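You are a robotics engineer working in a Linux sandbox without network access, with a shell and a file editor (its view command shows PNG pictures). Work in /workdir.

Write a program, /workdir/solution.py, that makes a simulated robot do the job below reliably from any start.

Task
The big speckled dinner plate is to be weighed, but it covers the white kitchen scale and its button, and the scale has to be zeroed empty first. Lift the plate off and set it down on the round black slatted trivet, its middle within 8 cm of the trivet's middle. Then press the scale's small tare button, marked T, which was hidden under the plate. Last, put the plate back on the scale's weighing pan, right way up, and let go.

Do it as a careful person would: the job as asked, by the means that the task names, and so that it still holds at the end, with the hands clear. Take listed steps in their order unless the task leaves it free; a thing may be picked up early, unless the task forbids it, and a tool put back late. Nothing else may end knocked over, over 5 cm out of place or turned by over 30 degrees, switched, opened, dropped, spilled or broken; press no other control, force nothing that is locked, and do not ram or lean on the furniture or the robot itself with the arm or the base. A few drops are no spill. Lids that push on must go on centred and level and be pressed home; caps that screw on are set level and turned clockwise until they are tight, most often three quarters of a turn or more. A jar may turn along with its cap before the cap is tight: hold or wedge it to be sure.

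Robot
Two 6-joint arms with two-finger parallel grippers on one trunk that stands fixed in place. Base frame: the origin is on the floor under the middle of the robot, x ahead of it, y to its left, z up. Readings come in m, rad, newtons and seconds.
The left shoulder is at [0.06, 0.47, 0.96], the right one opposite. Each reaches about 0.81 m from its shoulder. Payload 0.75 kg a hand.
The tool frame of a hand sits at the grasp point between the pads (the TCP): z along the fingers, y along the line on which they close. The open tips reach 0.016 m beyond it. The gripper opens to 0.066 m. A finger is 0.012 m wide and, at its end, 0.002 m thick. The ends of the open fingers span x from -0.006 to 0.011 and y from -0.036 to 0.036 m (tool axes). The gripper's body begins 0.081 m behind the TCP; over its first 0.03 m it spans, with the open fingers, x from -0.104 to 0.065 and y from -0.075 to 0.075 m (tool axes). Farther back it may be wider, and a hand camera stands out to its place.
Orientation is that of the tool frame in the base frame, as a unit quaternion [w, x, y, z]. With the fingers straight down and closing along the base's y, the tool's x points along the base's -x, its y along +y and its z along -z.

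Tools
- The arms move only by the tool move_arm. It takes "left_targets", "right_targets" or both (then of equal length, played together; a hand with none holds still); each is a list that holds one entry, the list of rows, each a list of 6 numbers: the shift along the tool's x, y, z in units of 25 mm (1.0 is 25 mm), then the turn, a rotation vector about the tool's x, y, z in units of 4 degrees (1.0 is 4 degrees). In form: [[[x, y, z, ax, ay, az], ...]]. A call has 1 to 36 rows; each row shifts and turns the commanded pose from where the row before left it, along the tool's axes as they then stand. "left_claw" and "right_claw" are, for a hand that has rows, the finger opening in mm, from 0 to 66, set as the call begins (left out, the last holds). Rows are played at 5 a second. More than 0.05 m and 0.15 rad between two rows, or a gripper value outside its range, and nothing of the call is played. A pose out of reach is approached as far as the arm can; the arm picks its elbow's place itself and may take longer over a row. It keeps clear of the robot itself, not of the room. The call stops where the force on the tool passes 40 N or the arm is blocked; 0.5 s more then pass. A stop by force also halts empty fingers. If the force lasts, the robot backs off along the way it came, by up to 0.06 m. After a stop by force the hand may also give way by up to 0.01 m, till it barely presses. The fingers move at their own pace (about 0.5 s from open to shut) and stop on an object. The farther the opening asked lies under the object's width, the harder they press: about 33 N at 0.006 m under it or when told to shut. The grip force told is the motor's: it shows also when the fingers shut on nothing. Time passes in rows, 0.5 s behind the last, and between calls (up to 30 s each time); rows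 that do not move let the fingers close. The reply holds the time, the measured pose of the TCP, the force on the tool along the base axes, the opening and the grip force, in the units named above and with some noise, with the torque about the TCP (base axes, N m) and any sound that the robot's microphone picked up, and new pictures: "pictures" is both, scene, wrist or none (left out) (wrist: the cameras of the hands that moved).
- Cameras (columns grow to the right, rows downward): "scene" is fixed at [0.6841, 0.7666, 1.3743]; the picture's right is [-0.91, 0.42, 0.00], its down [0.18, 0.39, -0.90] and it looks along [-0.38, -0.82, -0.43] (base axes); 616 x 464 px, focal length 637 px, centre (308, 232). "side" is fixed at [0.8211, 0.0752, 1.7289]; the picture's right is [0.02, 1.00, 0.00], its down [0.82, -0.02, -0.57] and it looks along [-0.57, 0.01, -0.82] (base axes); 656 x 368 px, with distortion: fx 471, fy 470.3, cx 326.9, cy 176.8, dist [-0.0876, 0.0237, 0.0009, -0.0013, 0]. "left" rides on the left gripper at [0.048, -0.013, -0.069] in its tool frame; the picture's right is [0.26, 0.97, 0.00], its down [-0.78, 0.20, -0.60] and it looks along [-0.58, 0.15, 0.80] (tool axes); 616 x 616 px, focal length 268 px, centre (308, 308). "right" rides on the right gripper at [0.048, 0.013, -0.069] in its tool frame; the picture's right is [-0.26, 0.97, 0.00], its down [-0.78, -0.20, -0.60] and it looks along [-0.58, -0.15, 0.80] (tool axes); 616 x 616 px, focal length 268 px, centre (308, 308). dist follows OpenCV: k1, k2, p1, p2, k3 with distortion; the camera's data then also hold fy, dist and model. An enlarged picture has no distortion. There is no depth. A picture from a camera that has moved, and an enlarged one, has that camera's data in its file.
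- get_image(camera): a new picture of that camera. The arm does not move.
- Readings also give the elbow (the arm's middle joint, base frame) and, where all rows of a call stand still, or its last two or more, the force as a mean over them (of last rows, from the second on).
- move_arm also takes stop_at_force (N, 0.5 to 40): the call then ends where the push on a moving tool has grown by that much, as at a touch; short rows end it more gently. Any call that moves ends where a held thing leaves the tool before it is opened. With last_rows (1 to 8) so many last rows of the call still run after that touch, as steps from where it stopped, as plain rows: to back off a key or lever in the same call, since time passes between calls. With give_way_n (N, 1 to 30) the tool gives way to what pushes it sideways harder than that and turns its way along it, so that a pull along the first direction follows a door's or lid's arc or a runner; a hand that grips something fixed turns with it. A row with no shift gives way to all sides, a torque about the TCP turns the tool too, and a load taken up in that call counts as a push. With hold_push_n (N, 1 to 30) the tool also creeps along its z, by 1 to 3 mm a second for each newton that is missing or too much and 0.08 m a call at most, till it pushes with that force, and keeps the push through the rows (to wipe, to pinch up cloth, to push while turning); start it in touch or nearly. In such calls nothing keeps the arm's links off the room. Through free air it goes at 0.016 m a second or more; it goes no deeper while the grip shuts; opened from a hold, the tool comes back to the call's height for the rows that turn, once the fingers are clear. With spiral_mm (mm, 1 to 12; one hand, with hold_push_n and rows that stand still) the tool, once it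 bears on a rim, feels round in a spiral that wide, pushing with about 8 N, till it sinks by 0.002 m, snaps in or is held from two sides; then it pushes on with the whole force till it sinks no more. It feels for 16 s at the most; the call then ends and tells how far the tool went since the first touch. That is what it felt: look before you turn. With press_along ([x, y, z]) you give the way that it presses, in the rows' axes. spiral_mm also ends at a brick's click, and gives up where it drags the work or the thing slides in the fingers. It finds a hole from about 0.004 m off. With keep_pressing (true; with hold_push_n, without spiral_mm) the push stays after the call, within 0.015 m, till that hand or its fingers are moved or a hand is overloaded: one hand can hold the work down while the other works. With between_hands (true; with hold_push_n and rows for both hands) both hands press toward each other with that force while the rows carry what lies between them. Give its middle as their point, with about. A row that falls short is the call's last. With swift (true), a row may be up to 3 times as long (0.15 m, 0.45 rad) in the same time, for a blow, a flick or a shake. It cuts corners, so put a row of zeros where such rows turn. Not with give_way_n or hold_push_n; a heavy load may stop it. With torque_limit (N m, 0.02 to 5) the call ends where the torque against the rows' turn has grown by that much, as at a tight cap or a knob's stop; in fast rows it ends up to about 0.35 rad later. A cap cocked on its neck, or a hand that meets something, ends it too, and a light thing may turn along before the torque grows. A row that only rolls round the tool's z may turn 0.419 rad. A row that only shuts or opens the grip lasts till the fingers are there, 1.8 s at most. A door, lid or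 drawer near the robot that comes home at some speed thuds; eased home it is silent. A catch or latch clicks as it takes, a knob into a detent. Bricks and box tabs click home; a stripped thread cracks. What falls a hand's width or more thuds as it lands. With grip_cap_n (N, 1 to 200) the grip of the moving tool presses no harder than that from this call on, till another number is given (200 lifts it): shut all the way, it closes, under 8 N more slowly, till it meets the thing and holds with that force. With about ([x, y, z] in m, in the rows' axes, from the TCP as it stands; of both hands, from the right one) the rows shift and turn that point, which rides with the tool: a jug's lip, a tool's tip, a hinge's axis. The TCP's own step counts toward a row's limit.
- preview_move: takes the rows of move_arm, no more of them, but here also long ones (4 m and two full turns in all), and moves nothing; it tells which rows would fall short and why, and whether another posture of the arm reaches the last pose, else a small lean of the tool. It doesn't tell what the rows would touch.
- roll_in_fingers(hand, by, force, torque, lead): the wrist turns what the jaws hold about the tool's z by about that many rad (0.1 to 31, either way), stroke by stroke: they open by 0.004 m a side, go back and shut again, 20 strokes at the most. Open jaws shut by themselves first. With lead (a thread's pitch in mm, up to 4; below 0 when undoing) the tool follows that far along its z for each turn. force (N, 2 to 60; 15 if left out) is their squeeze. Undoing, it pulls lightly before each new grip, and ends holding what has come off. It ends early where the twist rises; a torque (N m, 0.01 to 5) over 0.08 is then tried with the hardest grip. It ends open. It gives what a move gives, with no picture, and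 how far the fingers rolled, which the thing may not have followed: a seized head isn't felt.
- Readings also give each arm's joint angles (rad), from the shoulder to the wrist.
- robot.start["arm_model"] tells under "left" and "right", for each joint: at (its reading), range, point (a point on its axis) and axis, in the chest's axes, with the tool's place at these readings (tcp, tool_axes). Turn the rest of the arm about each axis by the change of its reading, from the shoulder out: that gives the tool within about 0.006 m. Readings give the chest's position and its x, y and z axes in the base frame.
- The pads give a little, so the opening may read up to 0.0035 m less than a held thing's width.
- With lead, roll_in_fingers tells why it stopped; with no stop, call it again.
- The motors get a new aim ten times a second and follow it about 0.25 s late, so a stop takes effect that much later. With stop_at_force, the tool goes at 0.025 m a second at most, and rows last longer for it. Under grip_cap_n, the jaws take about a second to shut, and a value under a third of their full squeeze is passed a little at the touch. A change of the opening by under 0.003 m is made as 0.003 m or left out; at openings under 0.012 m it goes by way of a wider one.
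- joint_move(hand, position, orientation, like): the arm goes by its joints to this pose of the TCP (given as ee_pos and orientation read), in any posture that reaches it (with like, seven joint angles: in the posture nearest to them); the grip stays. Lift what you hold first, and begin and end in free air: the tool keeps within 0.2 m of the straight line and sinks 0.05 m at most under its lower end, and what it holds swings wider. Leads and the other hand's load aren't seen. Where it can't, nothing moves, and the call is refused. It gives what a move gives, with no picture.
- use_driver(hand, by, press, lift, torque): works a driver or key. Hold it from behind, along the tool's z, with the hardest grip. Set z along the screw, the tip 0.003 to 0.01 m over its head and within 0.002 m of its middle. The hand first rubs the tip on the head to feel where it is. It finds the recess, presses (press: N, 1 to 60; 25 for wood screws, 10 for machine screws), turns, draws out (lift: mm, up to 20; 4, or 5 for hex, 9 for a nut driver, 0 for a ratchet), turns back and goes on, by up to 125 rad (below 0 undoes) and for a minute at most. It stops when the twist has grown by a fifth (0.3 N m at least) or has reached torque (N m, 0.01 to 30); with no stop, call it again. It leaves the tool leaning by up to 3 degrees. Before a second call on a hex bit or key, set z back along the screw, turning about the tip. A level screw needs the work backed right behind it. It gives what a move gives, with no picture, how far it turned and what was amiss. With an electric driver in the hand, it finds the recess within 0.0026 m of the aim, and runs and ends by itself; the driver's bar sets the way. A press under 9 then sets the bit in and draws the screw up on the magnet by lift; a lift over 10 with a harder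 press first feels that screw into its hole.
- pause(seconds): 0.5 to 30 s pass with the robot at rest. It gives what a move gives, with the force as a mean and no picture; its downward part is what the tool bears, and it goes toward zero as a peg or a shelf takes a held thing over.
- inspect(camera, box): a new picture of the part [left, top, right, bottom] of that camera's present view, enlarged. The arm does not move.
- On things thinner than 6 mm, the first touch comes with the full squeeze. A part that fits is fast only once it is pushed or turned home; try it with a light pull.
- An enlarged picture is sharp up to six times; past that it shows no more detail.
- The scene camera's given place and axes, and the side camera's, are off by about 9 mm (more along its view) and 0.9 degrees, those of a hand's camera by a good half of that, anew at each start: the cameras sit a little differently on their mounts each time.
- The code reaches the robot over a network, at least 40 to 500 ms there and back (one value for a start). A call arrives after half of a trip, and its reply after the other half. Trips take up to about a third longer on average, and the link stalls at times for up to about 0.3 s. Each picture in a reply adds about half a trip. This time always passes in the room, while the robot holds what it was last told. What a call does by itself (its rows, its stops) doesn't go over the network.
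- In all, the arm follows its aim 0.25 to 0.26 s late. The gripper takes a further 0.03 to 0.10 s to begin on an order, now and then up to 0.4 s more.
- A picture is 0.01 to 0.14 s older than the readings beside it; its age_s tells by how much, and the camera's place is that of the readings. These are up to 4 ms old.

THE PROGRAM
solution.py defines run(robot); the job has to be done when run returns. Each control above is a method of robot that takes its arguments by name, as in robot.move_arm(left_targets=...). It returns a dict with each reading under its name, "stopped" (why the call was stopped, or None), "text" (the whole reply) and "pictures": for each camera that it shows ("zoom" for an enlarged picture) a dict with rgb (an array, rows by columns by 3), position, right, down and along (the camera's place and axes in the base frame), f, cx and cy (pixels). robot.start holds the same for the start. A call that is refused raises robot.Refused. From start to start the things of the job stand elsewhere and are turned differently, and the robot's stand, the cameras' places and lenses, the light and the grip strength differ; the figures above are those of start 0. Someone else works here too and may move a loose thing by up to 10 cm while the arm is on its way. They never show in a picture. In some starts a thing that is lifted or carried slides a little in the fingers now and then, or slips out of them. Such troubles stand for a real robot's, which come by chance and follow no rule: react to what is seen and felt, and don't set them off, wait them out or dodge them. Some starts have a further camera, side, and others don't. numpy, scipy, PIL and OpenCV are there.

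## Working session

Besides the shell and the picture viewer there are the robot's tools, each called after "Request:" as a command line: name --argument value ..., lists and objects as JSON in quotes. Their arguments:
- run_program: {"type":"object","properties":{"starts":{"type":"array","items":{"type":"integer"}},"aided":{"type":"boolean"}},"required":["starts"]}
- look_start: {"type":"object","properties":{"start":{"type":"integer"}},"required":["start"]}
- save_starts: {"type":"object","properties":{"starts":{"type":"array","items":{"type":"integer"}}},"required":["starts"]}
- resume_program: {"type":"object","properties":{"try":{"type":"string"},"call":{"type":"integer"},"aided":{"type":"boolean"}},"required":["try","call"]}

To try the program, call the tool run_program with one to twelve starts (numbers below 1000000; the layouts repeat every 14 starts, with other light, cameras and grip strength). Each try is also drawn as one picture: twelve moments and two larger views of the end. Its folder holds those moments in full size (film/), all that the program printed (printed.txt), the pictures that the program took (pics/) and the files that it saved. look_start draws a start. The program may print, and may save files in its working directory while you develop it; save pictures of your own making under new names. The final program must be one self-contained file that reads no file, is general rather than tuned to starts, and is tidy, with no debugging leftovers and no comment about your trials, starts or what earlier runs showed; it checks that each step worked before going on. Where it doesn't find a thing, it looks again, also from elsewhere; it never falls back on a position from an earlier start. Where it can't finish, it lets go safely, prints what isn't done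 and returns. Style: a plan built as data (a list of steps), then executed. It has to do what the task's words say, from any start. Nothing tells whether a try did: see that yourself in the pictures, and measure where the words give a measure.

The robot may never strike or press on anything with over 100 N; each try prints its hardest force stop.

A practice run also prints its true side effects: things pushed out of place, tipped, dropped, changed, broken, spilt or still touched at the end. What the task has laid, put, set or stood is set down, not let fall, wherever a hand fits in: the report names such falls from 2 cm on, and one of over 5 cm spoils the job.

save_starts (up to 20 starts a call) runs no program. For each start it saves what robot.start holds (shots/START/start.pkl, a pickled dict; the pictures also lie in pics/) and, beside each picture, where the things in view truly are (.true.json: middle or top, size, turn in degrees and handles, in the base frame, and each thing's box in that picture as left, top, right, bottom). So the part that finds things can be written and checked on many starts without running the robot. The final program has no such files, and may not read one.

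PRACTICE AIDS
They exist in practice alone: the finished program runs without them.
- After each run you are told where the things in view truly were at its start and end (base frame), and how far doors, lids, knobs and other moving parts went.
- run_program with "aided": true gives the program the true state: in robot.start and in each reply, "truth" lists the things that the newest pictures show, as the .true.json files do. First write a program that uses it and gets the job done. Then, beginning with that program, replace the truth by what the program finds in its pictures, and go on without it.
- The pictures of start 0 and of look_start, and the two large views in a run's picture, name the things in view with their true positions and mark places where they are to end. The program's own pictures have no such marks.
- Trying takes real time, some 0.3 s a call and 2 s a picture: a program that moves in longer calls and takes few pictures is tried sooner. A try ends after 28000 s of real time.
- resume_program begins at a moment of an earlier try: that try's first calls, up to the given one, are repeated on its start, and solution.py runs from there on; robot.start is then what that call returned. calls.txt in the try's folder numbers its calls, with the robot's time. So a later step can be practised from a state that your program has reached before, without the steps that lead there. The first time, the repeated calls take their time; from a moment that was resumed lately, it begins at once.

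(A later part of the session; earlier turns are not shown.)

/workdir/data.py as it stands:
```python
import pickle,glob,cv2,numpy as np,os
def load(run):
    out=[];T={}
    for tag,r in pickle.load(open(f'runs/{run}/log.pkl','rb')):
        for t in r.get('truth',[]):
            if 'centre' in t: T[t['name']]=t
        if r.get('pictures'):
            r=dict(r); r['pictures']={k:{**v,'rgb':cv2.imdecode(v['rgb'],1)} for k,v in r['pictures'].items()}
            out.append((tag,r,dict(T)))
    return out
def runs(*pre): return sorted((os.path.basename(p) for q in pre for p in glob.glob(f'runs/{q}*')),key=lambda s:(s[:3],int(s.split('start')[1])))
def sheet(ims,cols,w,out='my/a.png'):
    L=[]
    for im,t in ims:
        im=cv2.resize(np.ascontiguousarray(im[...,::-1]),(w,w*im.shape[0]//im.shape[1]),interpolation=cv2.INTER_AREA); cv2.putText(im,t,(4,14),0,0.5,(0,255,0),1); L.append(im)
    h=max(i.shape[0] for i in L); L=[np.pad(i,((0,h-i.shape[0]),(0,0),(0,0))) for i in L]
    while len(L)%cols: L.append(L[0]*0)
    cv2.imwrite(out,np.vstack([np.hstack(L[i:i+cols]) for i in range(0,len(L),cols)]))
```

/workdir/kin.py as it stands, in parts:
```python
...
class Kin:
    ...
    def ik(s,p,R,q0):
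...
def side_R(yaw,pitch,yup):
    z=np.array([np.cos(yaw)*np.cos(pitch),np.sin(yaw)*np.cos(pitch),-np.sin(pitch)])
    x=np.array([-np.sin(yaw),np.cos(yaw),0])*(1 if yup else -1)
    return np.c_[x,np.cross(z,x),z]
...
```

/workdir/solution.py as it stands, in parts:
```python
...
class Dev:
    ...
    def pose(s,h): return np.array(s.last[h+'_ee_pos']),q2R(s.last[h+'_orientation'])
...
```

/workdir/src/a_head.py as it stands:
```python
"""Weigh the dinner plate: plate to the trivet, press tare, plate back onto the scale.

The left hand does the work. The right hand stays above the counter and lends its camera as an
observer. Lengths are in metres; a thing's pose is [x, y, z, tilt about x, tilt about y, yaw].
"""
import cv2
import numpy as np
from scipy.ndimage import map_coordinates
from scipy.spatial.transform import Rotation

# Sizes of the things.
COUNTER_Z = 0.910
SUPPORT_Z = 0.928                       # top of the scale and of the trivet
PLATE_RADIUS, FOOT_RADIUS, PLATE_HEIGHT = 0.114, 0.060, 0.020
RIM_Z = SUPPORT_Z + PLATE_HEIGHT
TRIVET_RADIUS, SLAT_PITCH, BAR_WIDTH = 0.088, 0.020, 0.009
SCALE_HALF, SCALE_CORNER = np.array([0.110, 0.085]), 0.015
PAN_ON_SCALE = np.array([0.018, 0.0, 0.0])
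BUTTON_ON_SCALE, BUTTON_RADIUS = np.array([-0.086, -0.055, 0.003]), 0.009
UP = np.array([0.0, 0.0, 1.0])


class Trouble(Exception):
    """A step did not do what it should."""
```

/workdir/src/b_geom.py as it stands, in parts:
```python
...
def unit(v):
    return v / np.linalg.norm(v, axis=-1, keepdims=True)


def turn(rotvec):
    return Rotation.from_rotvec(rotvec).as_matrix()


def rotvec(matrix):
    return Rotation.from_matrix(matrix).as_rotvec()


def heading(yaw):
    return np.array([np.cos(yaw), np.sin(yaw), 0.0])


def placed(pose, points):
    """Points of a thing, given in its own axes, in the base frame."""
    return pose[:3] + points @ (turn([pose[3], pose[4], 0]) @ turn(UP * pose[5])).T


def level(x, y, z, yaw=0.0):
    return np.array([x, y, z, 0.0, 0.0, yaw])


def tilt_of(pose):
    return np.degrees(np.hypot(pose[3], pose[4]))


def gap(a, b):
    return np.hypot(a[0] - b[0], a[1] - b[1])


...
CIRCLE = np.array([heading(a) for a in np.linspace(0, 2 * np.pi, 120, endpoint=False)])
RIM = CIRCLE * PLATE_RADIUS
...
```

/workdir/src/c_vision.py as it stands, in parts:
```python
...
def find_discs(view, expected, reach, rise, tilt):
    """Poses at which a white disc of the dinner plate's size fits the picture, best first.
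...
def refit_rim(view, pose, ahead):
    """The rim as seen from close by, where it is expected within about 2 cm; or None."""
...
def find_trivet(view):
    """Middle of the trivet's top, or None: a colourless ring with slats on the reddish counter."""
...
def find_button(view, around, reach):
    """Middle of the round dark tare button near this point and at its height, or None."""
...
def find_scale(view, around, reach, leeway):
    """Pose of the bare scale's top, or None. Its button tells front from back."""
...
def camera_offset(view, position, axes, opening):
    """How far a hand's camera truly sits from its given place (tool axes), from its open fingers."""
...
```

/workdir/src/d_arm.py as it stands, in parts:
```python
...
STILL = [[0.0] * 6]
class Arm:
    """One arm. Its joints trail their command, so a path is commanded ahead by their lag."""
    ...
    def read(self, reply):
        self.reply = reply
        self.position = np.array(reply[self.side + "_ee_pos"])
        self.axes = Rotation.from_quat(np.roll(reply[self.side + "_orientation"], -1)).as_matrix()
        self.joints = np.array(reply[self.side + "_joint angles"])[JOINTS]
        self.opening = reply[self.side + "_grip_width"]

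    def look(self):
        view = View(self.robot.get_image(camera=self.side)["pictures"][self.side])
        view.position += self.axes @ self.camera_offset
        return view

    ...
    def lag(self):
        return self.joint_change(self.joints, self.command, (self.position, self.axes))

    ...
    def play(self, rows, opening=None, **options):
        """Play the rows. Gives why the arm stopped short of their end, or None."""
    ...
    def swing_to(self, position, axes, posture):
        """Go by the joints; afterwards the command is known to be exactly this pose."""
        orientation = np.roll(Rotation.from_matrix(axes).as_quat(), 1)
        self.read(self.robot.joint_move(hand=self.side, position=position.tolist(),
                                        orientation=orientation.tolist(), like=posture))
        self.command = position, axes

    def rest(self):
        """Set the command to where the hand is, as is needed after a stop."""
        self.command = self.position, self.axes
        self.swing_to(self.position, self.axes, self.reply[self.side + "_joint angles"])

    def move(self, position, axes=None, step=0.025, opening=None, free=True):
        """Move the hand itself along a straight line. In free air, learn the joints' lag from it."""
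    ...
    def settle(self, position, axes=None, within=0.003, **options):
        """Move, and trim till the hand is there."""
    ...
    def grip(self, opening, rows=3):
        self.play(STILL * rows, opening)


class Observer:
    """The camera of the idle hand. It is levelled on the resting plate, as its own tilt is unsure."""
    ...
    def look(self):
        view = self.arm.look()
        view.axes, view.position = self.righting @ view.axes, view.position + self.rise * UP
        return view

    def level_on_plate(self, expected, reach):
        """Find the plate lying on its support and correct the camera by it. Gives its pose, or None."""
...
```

View /workdir/my/a.png

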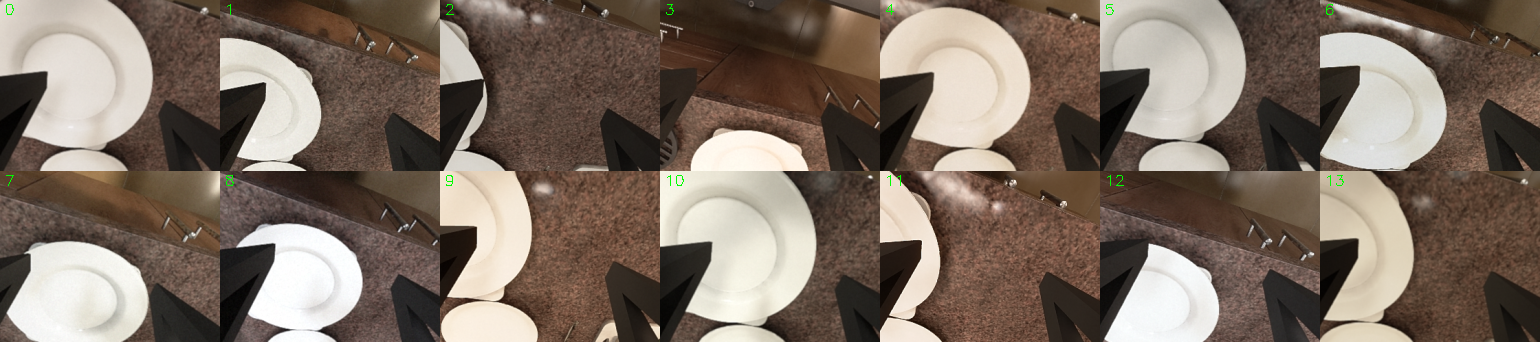

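```bash
cd /workdir && cat > src/e_job.py <<'EOF'
# ---------------------------------------------------------------- the job

VIEWPOINTS = np.array([[0.31, -0.19, 1.28], [0.27, -0.15, 1.27], [0.33, -0.27, 1.31], [0.24, -0.24, 1.33]])
WORK_AREA = np.array([[0.44, -0.15, SUPPORT_Z], [0.44, 0.20, SUPPORT_Z]])
SIDE_POSTURE = [1.1, 0.0, 0.0, 2.4, 1.6, -0.8, 0.4]      # forearm rolled so that the jaws close vertically
GRASP_PITCH, CARRY_PITCH, PRESS_PITCH = np.radians([24, 13, 65])
WIDE, AROUND_RIM, LOOSE, SHUT = 0.066, 0.024, 0.014, 0.0
RIM_IN_JAWS = np.array([0.0, 0.006, -0.015])             # the rim's edge in tool axes, before shutting
FINGERTIP = np.array([0.0, 0.0, 0.016])
CARRY_CLEARANCE = 0.012


def hand_axes(yaw, pitch):
    """Fingers along this heading and pitched down, one above the other, the camera on the right."""
    along = np.cos(pitch) * heading(yaw) - np.sin(pitch) * UP
    right = heading(yaw - np.pi / 2)
    return np.column_stack([right, np.cross(along, right), along])


def underside(plate):
    """Height of the lowest point of the plate."""
    return min(placed(plate, CIRCLE * FOOT_RADIUS - PLATE_HEIGHT * UP)[:, 2].min(),
               placed(plate, RIM)[:, 2].min() - 0.004)


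class Job:
    """The actions. Things' poses are the observer's; link leads from there to the hand's readings."""

    def __init__(self, robot):
        self.hand, self.observer = Arm(robot, "left"), Observer(Arm(robot, "right"))
        self.plate = self.trivet = self.scale = None
        self.link, self.scale_link = np.zeros(3), None
        self.yaw, self.upright = 0.0, np.eye(3)
        self.at_rim = False

    # Looking

    def survey(self):
        for place in VIEWPOINTS:
            self.observer.aim(place, *WORK_AREA)
            plate = self.observer.level_on_plate(level(0.45, 0.05, RIM_Z), 0.36)
            trivet = find_trivet(self.observer.look()) if plate is not None else None
            if trivet is None:
                continue
            self.observer.aim(place, *sorted([trivet, plate], key=lambda pose: pose[1]))
            self.plate, self.trivet = self.observer.level_on_plate(plate, 0.12), trivet
            if self.plate is not None:
                self.scale = self.plate - PLATE_HEIGHT * np.r_[UP, 0, 0, 0]
                return
        raise Trouble("the plate and the trivet are not in sight")

    def watch(self, what, find):
        """Find something with the observer, from other viewpoints if need be."""
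        for place in [None, *VIEWPOINTS]:
            if place is not None:
                self.observer.aim(place, *WORK_AREA)
            self.view = self.observer.look()
            found = find(self.view)
            if found is not None:
                return found
        raise Trouble(f"the {what} is not in sight")

    def see_plate(self, expected=None):
        def find(view):
            poses = (find_discs(view, self.plate if expected is None else expected, 0.05, 0.04, 15)
                     or find_discs(view, level(0.45, 0.05, RIM_Z + 0.01), 0.4, 0.045, 25))
            return next((pose for pose in poses if pose[2] > COUNTER_Z + 0.01), None)
        self.plate = self.watch("plate", find)

    def see_scale(self):
        self.scale = self.watch("scale", lambda view: find_scale(
            view, self.scale, 0.15, [0.05, 0.05, 0.002, 0.005, 0.005, 0.3]))

    def see_trivet(self):
        self.trivet = self.watch("trivet", find_trivet)

    def trivet_place(self):
        """A little toward the robot and away from the scale, which leaves room for the fingers."""
        trivet = find_trivet(self.view)
        self.trivet = self.trivet if trivet is None else trivet
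        return self.trivet[:3] + [-0.012, 0, 0] + 0.008 * unit((self.trivet - self.scale)[:3])

    def pan_place(self):
        return placed(self.scale, PAN_ON_SCALE - [0.005, 0, 0])

    # The hand

    def heading_for(self, centre):
        """As straight ahead as the arm's reach and the trunk allow."""
        for yaw in np.radians(np.arange(-5, -65, -5)):
            wrist = centre[:3] - 0.29 * heading(yaw)
            if gap(wrist, self.hand.shoulder) < 0.545 and wrist[0] > 0.10:
                break
        return yaw

    def ready_hand(self):
        """Turn the hand sideways and calibrate its camera on the fingertips, with the plate behind them."""
        hand, axes = self.hand, hand_axes(0.0, PRESS_PITCH)
        hand.swing_to(self.plate[:3] + [-0.05, -0.07, 0.16], axes, SIDE_POSTURE)
        hand.grip(WIDE)
        hand.camera_offset = np.zeros(3)
        hand.camera_offset = camera_offset(hand.look(), hand.position, hand.axes, hand.opening)

    def reach_rim(self):
        """Bring the open jaws round the near rim, finding the rim anew as they come closer."""
        hand = self.hand
        self.see_plate()
        seen, self.yaw = self.plate, self.heading_for(self.plate)
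        ahead, expected = heading(self.yaw), seen + np.r_[self.link, 0, 0, 0]
        hand.settle(expected[:3] - 0.19 * ahead + 0.11 * UP, hand_axes(self.yaw, GRASP_PITCH), 0.012, opening=WIDE)
        rims = find_discs(hand.look(), expected, 0.08, 0.05, 12)
        if not rims:
            raise Trouble("the hand does not see the plate")
        rim = rims[0]
        self.upright = turn(np.r_[(rim - seen)[3:5], 0])
        axes = self.upright @ turn(ahead * (ahead[:2] @ seen[3:5])) @ hand_axes(self.yaw, GRASP_PITCH)

        def short_of_rim(distance):
            return placed(rim, -PLATE_RADIUS * ahead) - axes @ RIM_IN_JAWS - distance * axes[:, 2]

        hand.move(short_of_rim(0.085) + 0.01 * UP, axes, opening=AROUND_RIM)
        for distance in (0.062, 0.037):
            hand.settle(short_of_rim(distance), axes, 0.004, step=0.012)
            rim = refit_rim(hand.look(), rim, ahead)
            if rim is None:
                raise Trouble("the plate is not where it was")
        self.see_plate()
        if gap(self.plate, seen) > 0.008:
            raise Trouble("the plate has moved")
        self.link = rim[:3] - self.plate[:3]
        self.scale_link = self.link if self.scale_link is None else self.scale_link
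        self.at_rim = True
        hand.move(short_of_rim(0.02), axes, step=0.008)
        hand.move(short_of_rim(0.0), axes, step=0.008, free=False)

    def check_hold(self):
        if self.hand.opening < 0.001:
            self.hand.loaded = False
            raise Trouble("the plate is not in the fingers")

    def near_edge(self):
        return placed(self.plate, -PLATE_RADIUS * heading(self.yaw))

    def lift_plate(self):
        hand = self.hand
        hand.grip(SHUT, 4)
        self.check_hold()
        hand.loaded = True
        height = SUPPORT_Z + CARRY_CLEARANCE + 0.045 - self.near_edge()[2]
        hand.move(hand.position + height * UP, self.upright @ hand_axes(self.yaw, CARRY_PITCH), step=0.01)
        self.check_hold()
        ahead = heading(self.yaw)
        self.see_plate(self.plate + np.r_[(height - 0.02) * UP, -0.17 * ahead[1], 0.17 * ahead[0], 0])

    def steer(self, centre, yaw, clearance, step=0.02, look=True):
        """Move the held plate's middle to this place, its underside this far above the supports."""
        hand, swing = self.hand, turn(UP * (yaw - self.yaw))
        centre = np.r_[centre[:2], self.plate[2] + SUPPORT_Z + clearance - underside(self.plate)]
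        lever = (self.plate[:3] - self.near_edge()) * (1 + RIM_IN_JAWS[2] / PLATE_RADIUS)
        self.link = hand.position + lever - self.plate[:3]
        self.yaw, self.upright = yaw, swing @ self.upright @ swing.T
        self.plate = np.r_[centre, swing @ self.plate[3:]]
        hand.move(centre + self.link - swing @ lever, self.upright @ hand_axes(yaw, CARRY_PITCH),
                  step=step, free=clearance > 0.005)
        self.check_hold()
        if look:
            self.see_plate()

    def carry_plate(self, place):
        """Carry it low along the counter's front, clear of the crockery behind, to above the place."""
        start, first_yaw = self.plate[:2], self.yaw
        lane = min(start[0], place()[0]) - 0.012
        self.steer([lane, start[1]], first_yaw, CARRY_CLEARANCE, step=0.012, look=False)
        for share in (0.5, 1.0):
            goal = place()
            yaw = first_yaw + share * (self.heading_for(goal) - first_yaw)
            self.steer([lane, start[1] + share * (goal[1] - start[1])], yaw, CARRY_CLEARANCE, look=share < 1)
        for _ in range(3):
            self.steer(place(), self.heading_for(place()), CARRY_CLEARANCE, step=0.012)
            if gap(self.plate, place()) < 0.012:
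                return
        raise Trouble("the plate does not get to its place")

    def lower_plate(self, place, depth=0.0):
        """Lower till the plate's foot bears, then ease its near side down on the lower finger."""
        hand, centre = self.hand, place()
        for _ in range(3):
            self.steer(centre, self.yaw, -0.002 - depth, step=0.005)
            if underside(self.plate) < SUPPORT_Z - depth + 0.003:
                break
        else:
            raise Trouble("the plate does not come down")
        edge = hand.position + hand.axes @ [0.0, -0.004, RIM_IN_JAWS[2]]
        edge[2] -= self.near_edge()[2] - (RIM_Z - depth)
        axes = self.upright @ hand_axes(self.yaw, GRASP_PITCH)
        hand.grip(LOOSE, 2)
        hand.loaded = False
        hand.move(edge - axes @ RIM_IN_JAWS, axes, step=0.005, free=False)
        self.plate = level(self.plate[0], self.plate[1], RIM_Z - depth)

    def leave_rim(self):
        """Draw the open jaws off the rim along its slope, then up and away."""
        hand = self.hand
        hand.grip(AROUND_RIM, 2)
        start, axes = hand.position, hand.axes
        back = -(self.upright @ hand_axes(self.yaw, np.radians(19)))[:, 2]
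        for distance in (0.008, 0.018, 0.032, 0.055):
            hand.move(start + distance * back, axes, step=0.008)
        self.at_rim = False
        hand.move(hand.position + 0.02 * back + 0.08 * UP, axes)

    def check_resting(self, middle, within):
        self.see_plate()
        if gap(self.plate, middle) > within or tilt_of(self.plate) > 3 or abs(self.plate[2] - RIM_Z) > 0.009:
            raise Trouble("the plate does not lie flat in its place")

    def check_on_trivet(self):
        self.check_resting(self.trivet, 0.045)

    def check_on_pan(self):
        self.check_resting(placed(self.scale, PAN_ON_SCALE), 0.02)

    def reach_button(self):
        """Bring the shut fingertips just above the tare button."""
        hand, axes = self.hand, hand_axes(0.0, PRESS_PITCH)
        expected = self.scale + np.r_[self.scale_link, 0, 0, 0]
        hand.settle(placed(expected, BUTTON_ON_SCALE) + [0.0, 0.04, 0.14], axes, 0.015, opening=WIDE)
        scale = find_scale(hand.look(), expected, 0.06, [0.05, 0.05, 0.03, 0.1, 0.1, 0.3])
        if scale is None:
            raise Trouble("the hand does not see the bare scale")
        button = placed(scale, BUTTON_ON_SCALE)
        for height in (0.05, 0.03):
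            hand.settle(button + height * UP - axes @ FINGERTIP, axes, 0.004, opening=SHUT)
            button = find_button(hand.look(), button, 0.016)
            if button is None:
                raise Trouble("the button is not where it was")
        hand.settle(button + 0.014 * UP - axes @ FINGERTIP, axes, 0.002, step=0.006)

    def press_button(self):
        hand = self.hand
        down = np.r_[hand.command[1].T @ -UP / 0.025, 0, 0, 0]
        hand.play([(0.003 * down).tolist()] * 12, stop_at_force=8)
        clicked = "click" in hand.reply["text"]
        hand.play([(0.002 * down).tolist()] * 2 + STILL * 2)
        clicked |= "click" in hand.reply["text"]
        hand.play([(-0.025 * down).tolist()] * 5)
        hand.rest()
        if not clicked:
            raise Trouble("the button did not click")

    def clear_hand(self):
        hand = self.hand
        if self.at_rim:
            self.leave_rim()
        position = np.r_[hand.position[:2], max(hand.position[2], RIM_Z + self.link[2] + 0.12)]
        hand.move(position)
        hand.grip(WIDE, 1)

    def let_go(self):
        """After trouble: set down whatever is held, and take the hand clear."""
        if self.hand.loaded and self.hand.opening >= 0.001:
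            self.see_plate()
            over_support = min(gap(self.plate, self.trivet), gap(self.plate, self.scale)) < 0.15
            self.lower_plate(lambda: self.plate, 0.0 if over_support else SUPPORT_Z - COUNTER_Z)
        self.hand.loaded = False
        self.clear_hand()


def make_plan(job):
    """The steps in their order: what each achieves, and its actions. An action is (method, arguments)."""
    def move_plate(place):
        return [(job.reach_rim,), (job.lift_plate,), (job.carry_plate, place), (job.lower_plate, place),
                (job.leave_rim,)]

    return [
        ("find the plate and the trivet", [(job.survey,), (job.ready_hand,)]),
        ("set the plate down on the trivet", [(job.see_trivet,), *move_plate(job.trivet_place), (job.check_on_trivet,)]),
        ("press the tare button", [(job.see_scale,), (job.reach_button,), (job.press_button,)]),
        ("put the plate back on the pan", [(job.see_scale,), *move_plate(job.pan_place), (job.check_on_pan,)]),
        ("take the hand clear", [(job.clear_hand,), (job.check_on_pan,)]),
    ]


def run(robot):
    job = Job(robot)
    plan = make_plan(job)
    for number, (aim, actions) in enumerate(plan):
        for _ in range(4):
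            try:
                for action, *arguments in actions:
                    action(*arguments)
                break
            except (Trouble, robot.Refused) as trouble:
                print(f"While trying to {aim}: {trouble}")
                try:
                    job.let_go()
                except (Trouble, robot.Refused) as trouble:
                    print(f"While letting go: {trouble}")
        else:
            print("Not done: " + "; ".join(aim for aim, _ in plan[number:]))
            return
    print("Done: the plate is back on the zeroed scale.")
EOF
cat > src/z_dev.py <<'EOF'


# ======== development wrapper
import pickle, sys, time, traceback
np.set_printoptions(precision=4, suppress=True, linewidth=220)
_LOG = []
def LOG(*a):
    with open("dev.txt", "a") as f: print(*a, file=f)
class Spy:
    def __init__(s, robot): s._r = robot; s.start = robot.start; s.Refused = robot.Refused; s.n = 0; s.T = {}
    def __getattr__(s, name):
        def call(**kw):
            r = getattr(s._r, name)(**kw); s.n += 1
            f = sys._getframe(1); names = []
            while f is not None:
                if isinstance(f.f_locals.get("self"), Job): names.append(f.f_code.co_name)
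                f = f.f_back
            tag = ">".join(n for n in names[::-1] if n != "watch")
            side = kw.get("camera") or kw.get("hand") or ("left" if "left_targets" in kw else "right")
            tr = ""
            for t in r.get("truth", []):
                if "centre" in t and t["name"] in ("dinner plate", "trivet", "kitchen scale"):
                    v = (t["centre"], t.get("tilt"), t.get("yaw"))
                    if s.T.get(t["name"]) != v: tr += f" {t['name'].split()[-1]}={v}"
                    s.T[t["name"]] = v
            extra = [l for l in r["text"].split("\n") if l.startswith(("heard", "note"))]
            if name == "get_image": LOG(f"{s.n} t={r['clock']:.1f} {tag} PIC {side}{tr}")
            else: LOG(f"{s.n} t={r['clock']:.1f} {tag} {side[0]} {r[side+'_ee_pos']} w={r[side+'_grip_width']} gf={r[side+'_grip_force']} F={r[side+'_ft_force']} {r['stopped'] or ''} {extra or ''}{tr}")
            q = dict(r)
            if "pictures" in q: q["pictures"] = {k: {**v, "rgb": cv2.imencode(".png", v["rgb"])[1]} for k, v in q["pictures"].items()}
            q["n"] = s.n
            _LOG.append((tag, q))
            return r
        return call
_move = Arm.move
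def _logged_move(self, position, axes=None, **kw):
    axes0 = self.axes if axes is None else axes
    _move(self, position, axes, **kw)
    if self.side == "left": LOG(f"      err={((self.position-position)*1000).round(1)} rot={np.degrees(rotvec(self.axes@axes0.T)).round(1)} lag={(self.lag()*1000).round()}")
Arm.move = _logged_move
def _spy_fn(name):
    fn = globals()[name]
    def w(*a, **k):
        out = fn(*a, **k); o = out[0] if isinstance(out, list) and out else out
        LOG(f"      {name} ->", o if o is None or len(o) < 6 else f"{o[:3]} {np.degrees(o[3:]).round(1)}"); return out
    globals()[name] = w
for _n in ("find_discs", "refit_rim", "find_trivet", "find_scale", "camera_offset"): _spy_fn(_n)
_run, _print = run, print
def print(*a, **k):
    _print(*a, **k)
    if "file" not in k: LOG("!!!!", *a)
def run(robot):
    try: _run(Spy(robot))
    finally: pickle.dump(_LOG, open("log.pkl", "wb"))
EOF
cat > build.sh <<'EOF'
#!/bin/bash
# build.sh final | dev [extra files]
cd /workdir
cat src/a_head.py src/b_geom.py src/c_vision.py src/d_arm.py src/e_job.py > solution.py
if [ "$1" = dev ]; then shift; cat "$@" src/z_dev.py >> solution.py; fi
python -c "import ast;ast.parse(open('solution.py').read())"
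EOF
chmod +x build.sh; ./build.sh dev; wc -l solution.py
```

```text
779 solution.py
```

Request:
run_program --starts '[6]' --aided true

```text
start 6: the program crashed; ended at 2 s after 2 calls; force stops 0; side effects: none; picture: runs/008_start6/film.png
truly, at the start (base frame, m): dinner plate middle [0.399, 0.055, 0.939], turned -90.0 degrees; trivet top [0.395, -0.168, 0.928], turned 14.0 degrees; kitchen scale pan top [0.439, 0.055, 0.928], turned -90.0 degrees; trivet middle [0.395, -0.168, 0.919], turned 14.0 degrees; kitchen scale middle [0.421, 0.055, 0.919], turned -90.0 degrees; sauce bowl middle [0.615, -0.115, 0.944], turned -90.0 degrees; serving plate middle [0.63, 0.125, 0.92], turned -90.0 degrees
truly, at the end (base frame, m): dinner plate middle [0.399, 0.055, 0.939], turned -90.0 degrees; trivet top [0.395, -0.168, 0.928], turned 14.0 degrees; kitchen scale pan top [0.439, 0.055, 0.928], turned -90.0 degrees; kitchen scale middle [0.421, 0.055, 0.919], turned -90.0 degrees; trivet middle [0.395, -0.168, 0.919], turned 14.0 degrees; sauce bowl middle [0.615, -0.115, 0.944], turned -90.0 degrees; serving plate middle [0.63, 0.125, 0.92], turned -90.0 degrees
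Traceback (most recent call last):
  File "solution.py", line 778, in run
    try: _run(Spy(robot))
         ~~~~^^^^^^^^^^^^
  File "solution.py", line 714, in run
    action(*arguments)
    ~~~~~~^^^^^^^^^^^^
  File "solution.py", line 464, in survey
    plate = self.observer.level_on_plate(level(0.45, 0.05, RIM_Z), 0.36)
  File "solution.py", line 414, in level_on_plate
    view = self.look()
  File "solution.py", line 408, in look
    view = self.arm.look()
  File "solution.py", line 300, in look
    view = View(self.robot.get_image(camera=self.side)["pictures"][self.side])
                ~~~~~~~~~~~~~~~~~~~~^^^^^^^^^^^^^^^^^^
  File "solution.py", line 752, in call
    if name == "get_image": LOG(f"{s.n} t={r['clock']:.1f} {tag} PIC {side}{tr}")
                                           ~^^^^^^^^^
KeyError: 'clock'
```

```bash
cd /workdir && sed -i "s/LOG(f\"{s.n} t={r\['clock'\]:.1f} {tag} PIC/LOG(f\"{s.n} {tag} PIC/" src/z_dev.py && ./build.sh dev
```

```text
(no output)
```

Request:
run_program --starts '[6]' --aided true

```text
start 6: the program ran to its end; ended at 24 s after 32 calls; force stops 0; side effects: none; picture: runs/009_start6/film.png
truly, at the start (base frame, m): dinner plate middle [0.399, 0.055, 0.939], turned -90.0 degrees; trivet top [0.395, -0.168, 0.928], turned 14.0 degrees; kitchen scale pan top [0.439, 0.055, 0.928], turned -90.0 degrees; trivet middle [0.395, -0.168, 0.919], turned 14.0 degrees; kitchen scale middle [0.421, 0.055, 0.919], turned -90.0 degrees; sauce bowl middle [0.615, -0.115, 0.944], turned -90.0 degrees; serving plate middle [0.63, 0.125, 0.92], turned -90.0 degrees
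truly, at the end (base frame, m): dinner plate middle [0.399, 0.055, 0.939], turned -90.0 degrees; trivet top [0.395, -0.168, 0.928], turned 14.0 degrees; kitchen scale pan top [0.439, 0.055, 0.928], turned -90.0 degrees; kitchen scale middle [0.421, 0.055, 0.919], turned -90.0 degrees; trivet middle [0.395, -0.168, 0.919], turned 14.0 degrees; sauce bowl middle [0.615, -0.115, 0.944], turned -90.0 degrees; serving plate middle [0.63, 0.125, 0.92], turned -90.0 degrees
While trying to find the plate and the trivet: it found no way there; nothing moved
While trying to find the plate and the trivet: it found no way there; nothing moved
While trying to find the plate and the trivet: it found no way there; nothing moved
While trying to find the plate and the trivet: it found no way there; nothing moved
Not done: find the plate and the trivet; set the plate down on the trivet; press the tare button; put the plate back on the pan; take the hand clear
```

```bash
cd /workdir && head -14 runs/009_start6/dev.txt; cat > t8.py <<'EOF'
from kin import *
import pickle
np.set_printoptions(precision=2,suppress=True,linewidth=200)
d=pickle.load(open('shots/6/start.pkl','rb')); K=Kin(d['arm_model']['left'])
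for c in [(0.399,0.055),(0.499,0.155),(0.499,0.205),(0.449,0.255),(0.399,0.255)]:
  for yaw,pitch,off in [(0,65,(-0.05,-0.07,0.16)),(0,55,(-0.08,-0.07,0.15)),(-20,55,(-0.10,-0.05,0.15)),(-30,60,(-0.10,-0.03,0.15)),(0,65,(-0.064,-0.015,0.123))]:
    p=np.r_[c,0.948]+off; q,e=K.ik(p,side_R(np.radians(yaw),np.radians(pitch),0),[1.1,0,0,2.4,1.6,-0.8,0.4])
    print(c,yaw,pitch,q,round(e,4))
EOF
python t8.py
```

```text
1 t=2.2 survey r [0.378, -0.1645, 1.2431] w=0.0659 gf=0.0 F=[-10.1, -7.0, -11.6]   plate=([0.399, 0.055, 0.939], 0, -90.0) scale=([0.421, 0.055, 0.919], 0, -90.0) trivet=([0.395, -0.168, 0.919], 0, 14.0)
2 survey PIC right
      find_discs -> [0.6858 0.1813 0.8937] [-0.6 -3.7  0. ]
3 survey PIC right
      find_trivet -> [ 0.3925 -0.165   0.928 ] [0. 0. 0.]
4 t=4.7 survey r [0.3743, -0.1729, 1.2342] w=0.0659 gf=0.1 F=[-14.0, -12.8, -19.8]  
5 survey PIC right
      find_discs -> [0.3863 0.0594 0.9495] [-0.2  0.4  0. ]
!!!! While trying to find the plate and the trivet: it found no way there; nothing moved
6 t=6.0 let_go>clear_hand l [0.2721, 0.1006, 1.1011] w=0.0659 gf=0.1 F=[-0.6, 1.0, -0.6]  
      err=[0.1 0.2 0. ] rot=[0. 0. 0.] lag=[-0. -1.  1. -0. -0. -0.]
7 t=6.8 let_go>clear_hand l [0.2721, 0.1006, 1.1011] w=0.0659 gf=0.2 F=[-0.9, 1.1, 0.0]  
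8 t=8.0 survey r [0.3794, -0.1631, 1.2447] w=0.0659 gf=0.1 F=[15.2, 13.2, 18.4]  
9 survey PIC right
(0.399, 0.055) 0 65 [ 1.17  0.76  0.    0.3   2.72 -1.83 -0.57] 0.0114
(0.399, 0.055) 0 55 [ 1.28  0.6   0.    0.67  2.56 -1.65 -0.41] 0.0
(0.399, 0.055) -20 55 [ 1.27  0.31  0.    1.15  2.65 -1.31 -0.61] 0.0
(0.399, 0.055) -30 60 [ 1.2   0.23  0.    1.24  2.81 -1.27 -0.86] 0.0
(0.399, 0.055) 0 65 [ 1.15  0.4   0.    1.03  2.74 -1.52 -0.43] 0.0
(0.499, 0.155) 0 65 [ 0.9   0.56  0.    0.64  2.8  -1.65 -0.75] 0.0
(0.499, 0.155) 0 55 [ 1.    0.35  0.    1.09  2.63 -1.37 -0.55] 0.0
(0.499, 0.155) -20 55 [ 0.95  0.14  0.    1.39  2.77 -1.12 -0.89] 0.0
(0.499, 0.155) -30 60 [ 0.86  0.1   0.    1.41  2.96 -1.14 -1.2 ] 0.0
(0.499, 0.155) 0 65 [ 0.85  0.28  0.    1.22  2.81 -1.35 -0.7 ] 0.0
(0.499, 0.205) 0 65 [ 0.83  0.36  0.    0.98  2.82 -1.5  -0.77] 0.0
(0.499, 0.205) 0 55 [ 0.94  0.19  0.    1.32  2.64 -1.28 -0.57] 0.0
(0.499, 0.205) -20 55 [ 0.87  0.    0.    1.56  2.81 -1.06 -0.96] 0.0
(0.499, 0.205) -30 60 [ 0.77 -0.03  0.    1.56  3.   -1.1  -1.29] 0.0
(0.499, 0.205) 0 65 [ 0.77  0.15  0.    1.41  2.83 -1.27 -0.76] 0.0
(0.449, 0.255) 0 65 [ 0.84  0.08  0.    1.37  2.82 -1.4  -0.72] 0.0
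(0.449, 0.255) 0 55 [ 0.97 -0.05  0.    1.62  2.62 -1.24 -0.51] 0.0
(0.449, 0.255) -20 55 [ 0.89 -0.23  0.    1.81  2.79 -1.04 -0.93] 0.0
(0.449, 0.255) -30 60 [ 0.77 -0.26  0.    1.81  3.01 -1.08 -1.3 ] 0.0
(0.449, 0.255) 0 65 [ 0.76 -0.09  0.    1.7   2.83 -1.22 -0.75] 0.0
(0.399, 0.255) 0 65 [ 0.95 -0.03  0.    1.5   2.79 -1.41 -0.61] 0.0
(0.399, 0.255) 0 55 [ 1.1  -0.13  0.    1.72  2.58 -1.3  -0.39] 0.0
(0.399, 0.255) -20 55 [ 1.04 -0.32  0.    1.9   2.72 -1.11 -0.78] 0.0
(0.399, 0.255) -30 60 [ 0.91 -0.37  0.    1.91  2.93 -1.12 -1.14] 0.0
(0.399, 0.255) 0 65 [ 0.88 -0.2   0.    1.82  2.79 -1.25 -0.63] 0.0
```

```bash
cd /workdir && cat > t8.py <<'EOF'
from kin import *
import pickle,itertools
np.set_printoptions(precision=2,suppress=True,linewidth=200)
d=pickle.load(open('shots/6/start.pkl','rb')); K=Kin(d['arm_model']['left'])
for yaw,pitch,off in [(-15,52,(-0.085,-0.03,0.145)),(-10,60,(-0.074,-0.015,0.123)),(-10,60,(-0.07,-0.055,0.0)),(0,65,(-0.07,-0.055,0.0))]:
  Q=[];E=[]
  for c in [(0.399,0.055),(0.499,0.155),(0.499,0.205),(0.449,0.255),(0.399,0.255)]:
    for dd in itertools.product((-0.04,0.04),(-0.03,0.03),(-0.02,0.03)):
      p=np.r_[c,0.948]+off+dd; q,e=K.ik(p,side_R(np.radians(yaw),np.radians(pitch),0),[1.1,0,0,2.4,1.6,-0.8,0.4]); Q.append(q);E.append(e)
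  print(yaw,pitch,np.min(Q,0),np.max(Q,0),np.sum(np.array(E)>1e-3))
EOF
python t8.py
python - <<'EOF'
s=open('/workdir/src/e_job.py').read()
s=s.replace("""        hand, axes = self.hand, hand_axes(0.0, PRESS_PITCH)
        hand.swing_to(self.plate[:3] + [-0.05, -0.07, 0.16], axes, SIDE_POSTURE)""","""        hand = self.hand
        hand.swing_to(self.plate[:3] + [-0.085, -0.03, 0.145], hand_axes(*np.radians([-15, 52])), SIDE_POSTURE)""")
s=s.replace("hand_axes(0.0, PRESS_PITCH)","hand_axes(np.radians(-10), PRESS_PITCH)").replace("[24, 13, 65]","[24, 13, 60]")
open('/workdir/src/e_job.py','w').write(s)
EOF
./build.sh dev
```

```text
-15 52 [ 0.68 -0.5   0.    0.85  2.53 -1.45 -1.07] [ 1.36  0.46  0.    2.15  2.84 -0.86 -0.37] 0
-10 60 [ 0.62 -0.45  0.    0.78  2.66 -1.53 -1.08] [ 1.29  0.52  0.    2.13  2.9  -0.97 -0.4 ] 0
-10 60 [ 0.71 -0.26  0.    0.98  2.53 -1.25 -0.85] [ 1.31  0.67  0.    2.32  2.79 -0.62 -0.21] 0
0 65 [ 0.72 -0.2   0.    0.75  2.64 -1.46 -0.71] [ 1.29  0.76  0.    2.24  2.81 -0.79 -0.14] 0
```

Request:
run_program --starts '[6]' --aided true

```text
start 6: the program ran to its end; ended at 95 s after 100 calls; force stops 0; side effects: none; picture: runs/010_start6/film.png
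truly, at the start (base frame, m): dinner plate middle [0.399, 0.055, 0.939], turned -90.0 degrees; trivet top [0.395, -0.168, 0.928], turned 14.0 degrees; kitchen scale pan top [0.439, 0.055, 0.928], turned -90.0 degrees; trivet middle [0.395, -0.168, 0.919], turned 14.0 degrees; kitchen scale middle [0.421, 0.055, 0.919], turned -90.0 degrees; sauce bowl middle [0.615, -0.115, 0.944], turned -90.0 degrees; serving plate middle [0.63, 0.125, 0.92], turned -90.0 degrees
truly, at the end (base frame, m): dinner plate middle [0.386, -0.174, 0.939], turned -100.0 degrees; trivet top [0.395, -0.168, 0.928], turned 14.0 degrees; kitchen scale tare button middle [0.335, 0.0, 0.929], slid to -0.0 (shut 0.0, open 0.002); kitchen scale pan top [0.439, 0.055, 0.928], turned -90.0 degrees; trivet middle [0.395, -0.168, 0.919], turned 14.0 degrees; kitchen scale middle [0.421, 0.055, 0.919], turned -90.0 degrees; sauce bowl middle [0.615, -0.115, 0.944], turned -90.0 degrees
truly, parts that move: kitchen scale tare button slides from 0 (shut) to 2 (open) mm: -0 at the start, -0 to -0 on the way, -0 at the end; right pan cupboard door turns from 0 (shut) to 108 (open) degrees: 0 at the start, 0 to 0 on the way, 0 at the end
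While trying to set the plate down on the trivet: the plate does not come down
While letting go: the plate does not come down
While trying to set the plate down on the trivet: the trivet is not in sight
While letting go: the plate does not come down
While trying to set the plate down on the trivet: the trivet is not in sight
While letting go: the plate does not come down
While trying to set the plate down on the trivet: the trivet is not in sight
Not done: set the plate down on the trivet; press the tare button; put the plate back on the pan; take the hand clear
```

```bash
cd /workdir && sed -n 9,92p runs/010_start6/dev.txt | sed -E 's/ +/ /g' | cut -c1-170
```

```text
6 t=9.1 ready_hand l [0.3044, 0.0276, 1.0691] w=0.0659 gf=0.1 F=[1.0, -1.2, -7.8] 
7 t=10.3 ready_hand l [0.3046, 0.0278, 1.0695] w=0.0659 gf=0.0 F=[1.4, -1.4, -7.0] 
8 ready_hand PIC left
 camera_offset -> [-0.004 0.004 -0.001]
9 see_trivet PIC right
 find_trivet -> [ 0.3925 -0.1625 0.928 ] [0. 0. 0.]
10 reach_rim>see_plate PIC right
 find_discs -> [0.3881 0.0598 0.9483] [-0.1 0.2 0. ]
11 t=14.5 reach_rim l [0.203, 0.0941, 1.0592] w=0.0659 gf=0.0 F=[0.3, -16.1, -0.9] 
 err=[2. 1.3 0.9] rot=[-0.2 -0. 0.2] lag=[-9. 28. 3. 6. 12. -2.]
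12 reach_rim PIC left
 find_discs -> [0.3974 0.0679 0.9519] [ 1.1 -0.4 0. ]
13 t=16.2 reach_rim l [0.2254, 0.0986, 0.9946] w=0.0239 gf=0.0 F=[-1.2, -2.1, 6.6] 
 err=[ 1.1 0.8 -0.5] rot=[-0.6 0.2 -0.1] lag=[-1. -3. 11. 2. 9. 8.]
14 t=17.6 reach_rim l [0.2447, 0.0942, 0.9766] w=0.0239 gf=0.1 F=[-0.3, 1.6, 3.9] 
 err=[-0.4 -0.1 0.7] rot=[-0.1 -0.1 0.2] lag=[ 1. -2. 8. 4. 3. 10.]
15 reach_rim PIC left
 refit_rim -> [0.3975 0.0652 0.9527] [ 1. -0.6 -0. ]
16 t=19.6 reach_rim l [0.2672, 0.0876, 0.9647] w=0.0239 gf=0.0 F=[-3.1, 13.6, 1.0] 
 err=[-0.5 -0.2 -1.4] rot=[ 0.7 -0.3 0.1] lag=[ 4. 5. 14. 4. -4. 5.]
17 reach_rim PIC left
 refit_rim -> [0.3977 0.0646 0.9531] [ 0.9 -0.8 -0. ]
18 reach_rim>see_plate PIC right
 find_discs -> [0.3883 0.06 0.9478] [-0. 0.1 -0. ]
19 t=21.7 reach_rim l [0.2833, 0.0851, 0.9607] w=0.0239 gf=0.0 F=[-3.3, 10.7, 3.8] 
 err=[0. 0.5 1.2] rot=[ 0.1 0.2 -0.2] lag=[ 2. -1. 17. 6. 0. -4.]
20 t=23.1 reach_rim l [0.3001, 0.0822, 0.9524] w=0.0239 gf=0.0 F=[-3.7, 13.7, 2.6] 
 err=[-1.2 0.6 1. ] rot=[-0.2 -0.1 -0. ] lag=[ 6. -5. 20. 6. -3. 0.]
21 t=24.7 lift_plate l [0.301, 0.0805, 0.9544] w=0.0046 gf=21.7 F=[-3.6, 13.2, 2.8] plate=([0.4, 0.054, 0.94], 1, -90.0)
22 t=26.5 lift_plate l [0.2988, 0.0804, 0.9914] w=0.0042 gf=21.8 F=[3.1, -16.8, -9.4] plate=([0.396, 0.055, 0.96], 13, -90.0)
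 err=[-2.2 -0.1 -0. ] rot=[-0.3 0.3 0.1] lag=[ 2. 43. 3. 23. 8. -1.]
23 lift_plate>see_plate PIC right plate=([0.396, 0.055, 0.959], 13, -90.0)
 find_discs -> [0.388 0.0596 0.9686] [ 2.5 13.3 0. ]
 find_trivet -> [ 0.3925 -0.1625 0.928 ] [0. 0. 0.]
24 t=28.1 carry_plate>steer l [0.2787, 0.0805, 0.9947] w=0.0042 gf=22.9 F=[2.5, -14.4, -11.5] plate=([0.376, 0.055, 0.963], 13, -90.0)
 err=[-0.7 0.1 -1.5] rot=[0.2 0.2 0.2] lag=[ 4. 47. 1. 16. 6. 1.]
 find_trivet -> [ 0.3925 -0.1625 0.928 ] [0. 0. 0.]
25 t=30.2 carry_plate>steer l [0.281, -0.0255, 0.9922] w=0.0042 gf=21.9 F=[-1.4, 18.9, -2.4] plate=([0.376, -0.06, 0.962], 13, -95.0)
 err=[ 0.5 0.9 -2.5] rot=[-0.1 -0.2 0.2] lag=[ 3. 12. 24. 10. -5. 13.]
26 carry_plate>steer>see_plate PIC right plate=([0.376, -0.06, 0.961], 13, -95.0)
 find_discs -> []
 find_discs -> []
27 t=32.5 carry_plate>steer>see_plate r [0.3786, -0.164, 1.2444] w=0.0659 gf=0.0 F=[17.1, 11.6, 18.2] plate=([0.376, -0.061, 0.961], 13, -95.0)
28 carry_plate>steer>see_plate PIC right
 find_discs -> [ 0.3736 -0.0586 0.9689] [ 3.3 10.9 0. ]
 find_trivet -> None
29 t=34.9 carry_plate>steer l [0.2796, -0.1307, 0.9932] w=0.0042 gf=22.3 F=[-2.0, 26.7, -2.1] plate=([0.371, -0.173, 0.963], 13, -100.0)
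 err=[ 1. -1.3 -1.5] rot=[0.2 0.1 0. ] lag=[ 1. 19. 14. 15. -4. 5.]
 find_trivet -> None
 find_trivet -> None
30 t=36.4 carry_plate>steer l [0.2907, -0.1311, 0.9928] w=0.0042 gf=22.1 F=[-4.0, 26.0, -2.1] plate=([0.382, -0.173, 0.963], 13, -100.0)
 err=[-0.9 -0.4 -0.4] rot=[ 0. 0.3 -0.2] lag=[ 4. 17. 16. 28. 1. 0.]
31 carry_plate>steer>see_plate PIC right
 find_discs -> [ 0.3819 -0.1709 0.975 ] [ 4.7 10.6 -0. ]
 find_trivet -> None
 find_trivet -> None
32 t=38.6 lower_plate>steer l [0.2908, -0.1311, 0.9798] w=0.004 gf=21.9 F=[1.1, -3.0, 2.9] plate=([0.383, -0.173, 0.951], 12, -100.0)
 err=[ 1.4 -0.4 4.3] rot=[-0.4 -0.2 0.1] lag=[ 0. 14. -6. 27. 4. -4.]
33 lower_plate>steer>see_plate PIC right plate=([0.383, -0.173, 0.951], 11, -100.0)
 find_discs -> [ 0.3836 -0.1707 0.9633] [ 3.8 9.9 -0. ]
34 t=40.1 lower_plate>steer l [0.2897, -0.1306, 0.976] w=0.0038 gf=21.4 F=[-0.1, -3.5, 2.6] plate=([0.383, -0.173, 0.95], 10, -100.0)
 err=[1.8 0.3 2.8] rot=[ 0.2 -0.3 0.2] lag=[ -1. 16. -4. 27. 1. -11.]
35 lower_plate>steer>see_plate PIC right
 find_discs -> [ 0.3829 -0.1702 0.9617] [ 3.5 8.6 -0. ]
36 t=41.5 lower_plate>steer l [0.2887, -0.1312, 0.9733] w=0.0036 gf=22.6 F=[1.1, -0.8, 2.5] plate=([0.382, -0.174, 0.949], 9, -100.0)
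 err=[ 1.2 -0.4 3.6] rot=[ 0. -0.5 0.1] lag=[-0. 17. -7. 25. -4. -9.]
37 lower_plate>steer>see_plate PIC right
 find_discs -> [ 0.382 -0.1708 0.961 ] [ 3.2 7.7 -0. ]
!!!! While trying to set the plate down on the trivet: the plate does not come down
38 let_go>see_plate PIC right
 find_discs -> [ 0.3819 -0.1708 0.9609] [ 3.2 7.5 -0. ]
39 t=43.4 let_go>lower_plate>steer l [0.2887, -0.1317, 0.9686] w=0.0032 gf=21.7 F=[-1.1, 1.4, 2.0] plate=([0.383, -0.174, 0.947], 7, -99.0)
 err=[ 0. -0.5 1.9] rot=[ 0. -0.5 0.1] lag=[ 3. 20. -6. 21. -5. -5.]
40 let_go>lower_plate>steer>see_plate PIC right
 find_discs -> [ 0.3819 -0.1717 0.9588] [ 3. 5.5 -0. ]
41 t=45.0 let_go>lower_plate>steer l [0.2885, -0.1307, 0.9652] w=0.0029 gf=22.3 F=[0.2, -6.2, 1.3] plate=([0.383, -0.174, 0.945], 6, -100.0)
 err=[-0.2 0.2 3. ] rot=[ 0. -0.4 0. ] lag=[ 4. 14. 2. 19. -3. -3.]
42 let_go>lower_plate>steer>see_plate PIC right
 find_discs -> [ 0.3813 -0.1709 0.9577] [ 2.2 4.1 -0. ]
43 t=46.6 let_go>lower_plate>steer l [0.2886, -0.1303, 0.9615] w=0.0027 gf=21.7 F=[-2.0, 1.3, 2.1] plate=([0.383, -0.174, 0.944], 5, -100.0)
 err=[-0.5 0.3 3.2] rot=[ 0.1 -0.4 -0. ] lag=[ 6. 12. 3. 14. -3. -4.]
44 let_go>lower_plate>steer>see_plate PIC right
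 find_discs -> [ 0.3808 -0.1712 0.9561] [ 2.1 2.4 -0. ]
!!!! While letting go: the plate does not come down
```

```bash
cd /workdir && cat > shown.py <<'EOF'
import sys
from data import *
# shown.py run cols width crop(y0:y1:x0:x1 or -) n n n
D={r['n']:(tag,r) for tag,r,T in load(sys.argv[1])}
c=[0,616,0,616] if sys.argv[4]=='-' else [int(v) for v in sys.argv[4].split(':')]
sheet([(list(D[int(n)][1]['pictures'].values())[0]['rgb'][c[0]:c[1],c[2]:c[3]],n+' '+D[int(n)][0]) for n in sys.argv[5:]],int(sys.argv[2]),int(sys.argv[3]))
EOF
python shown.py 010_start6 3 500 0:400:0:616 8 10 23 26 28 31
```

```text
(no output)
```

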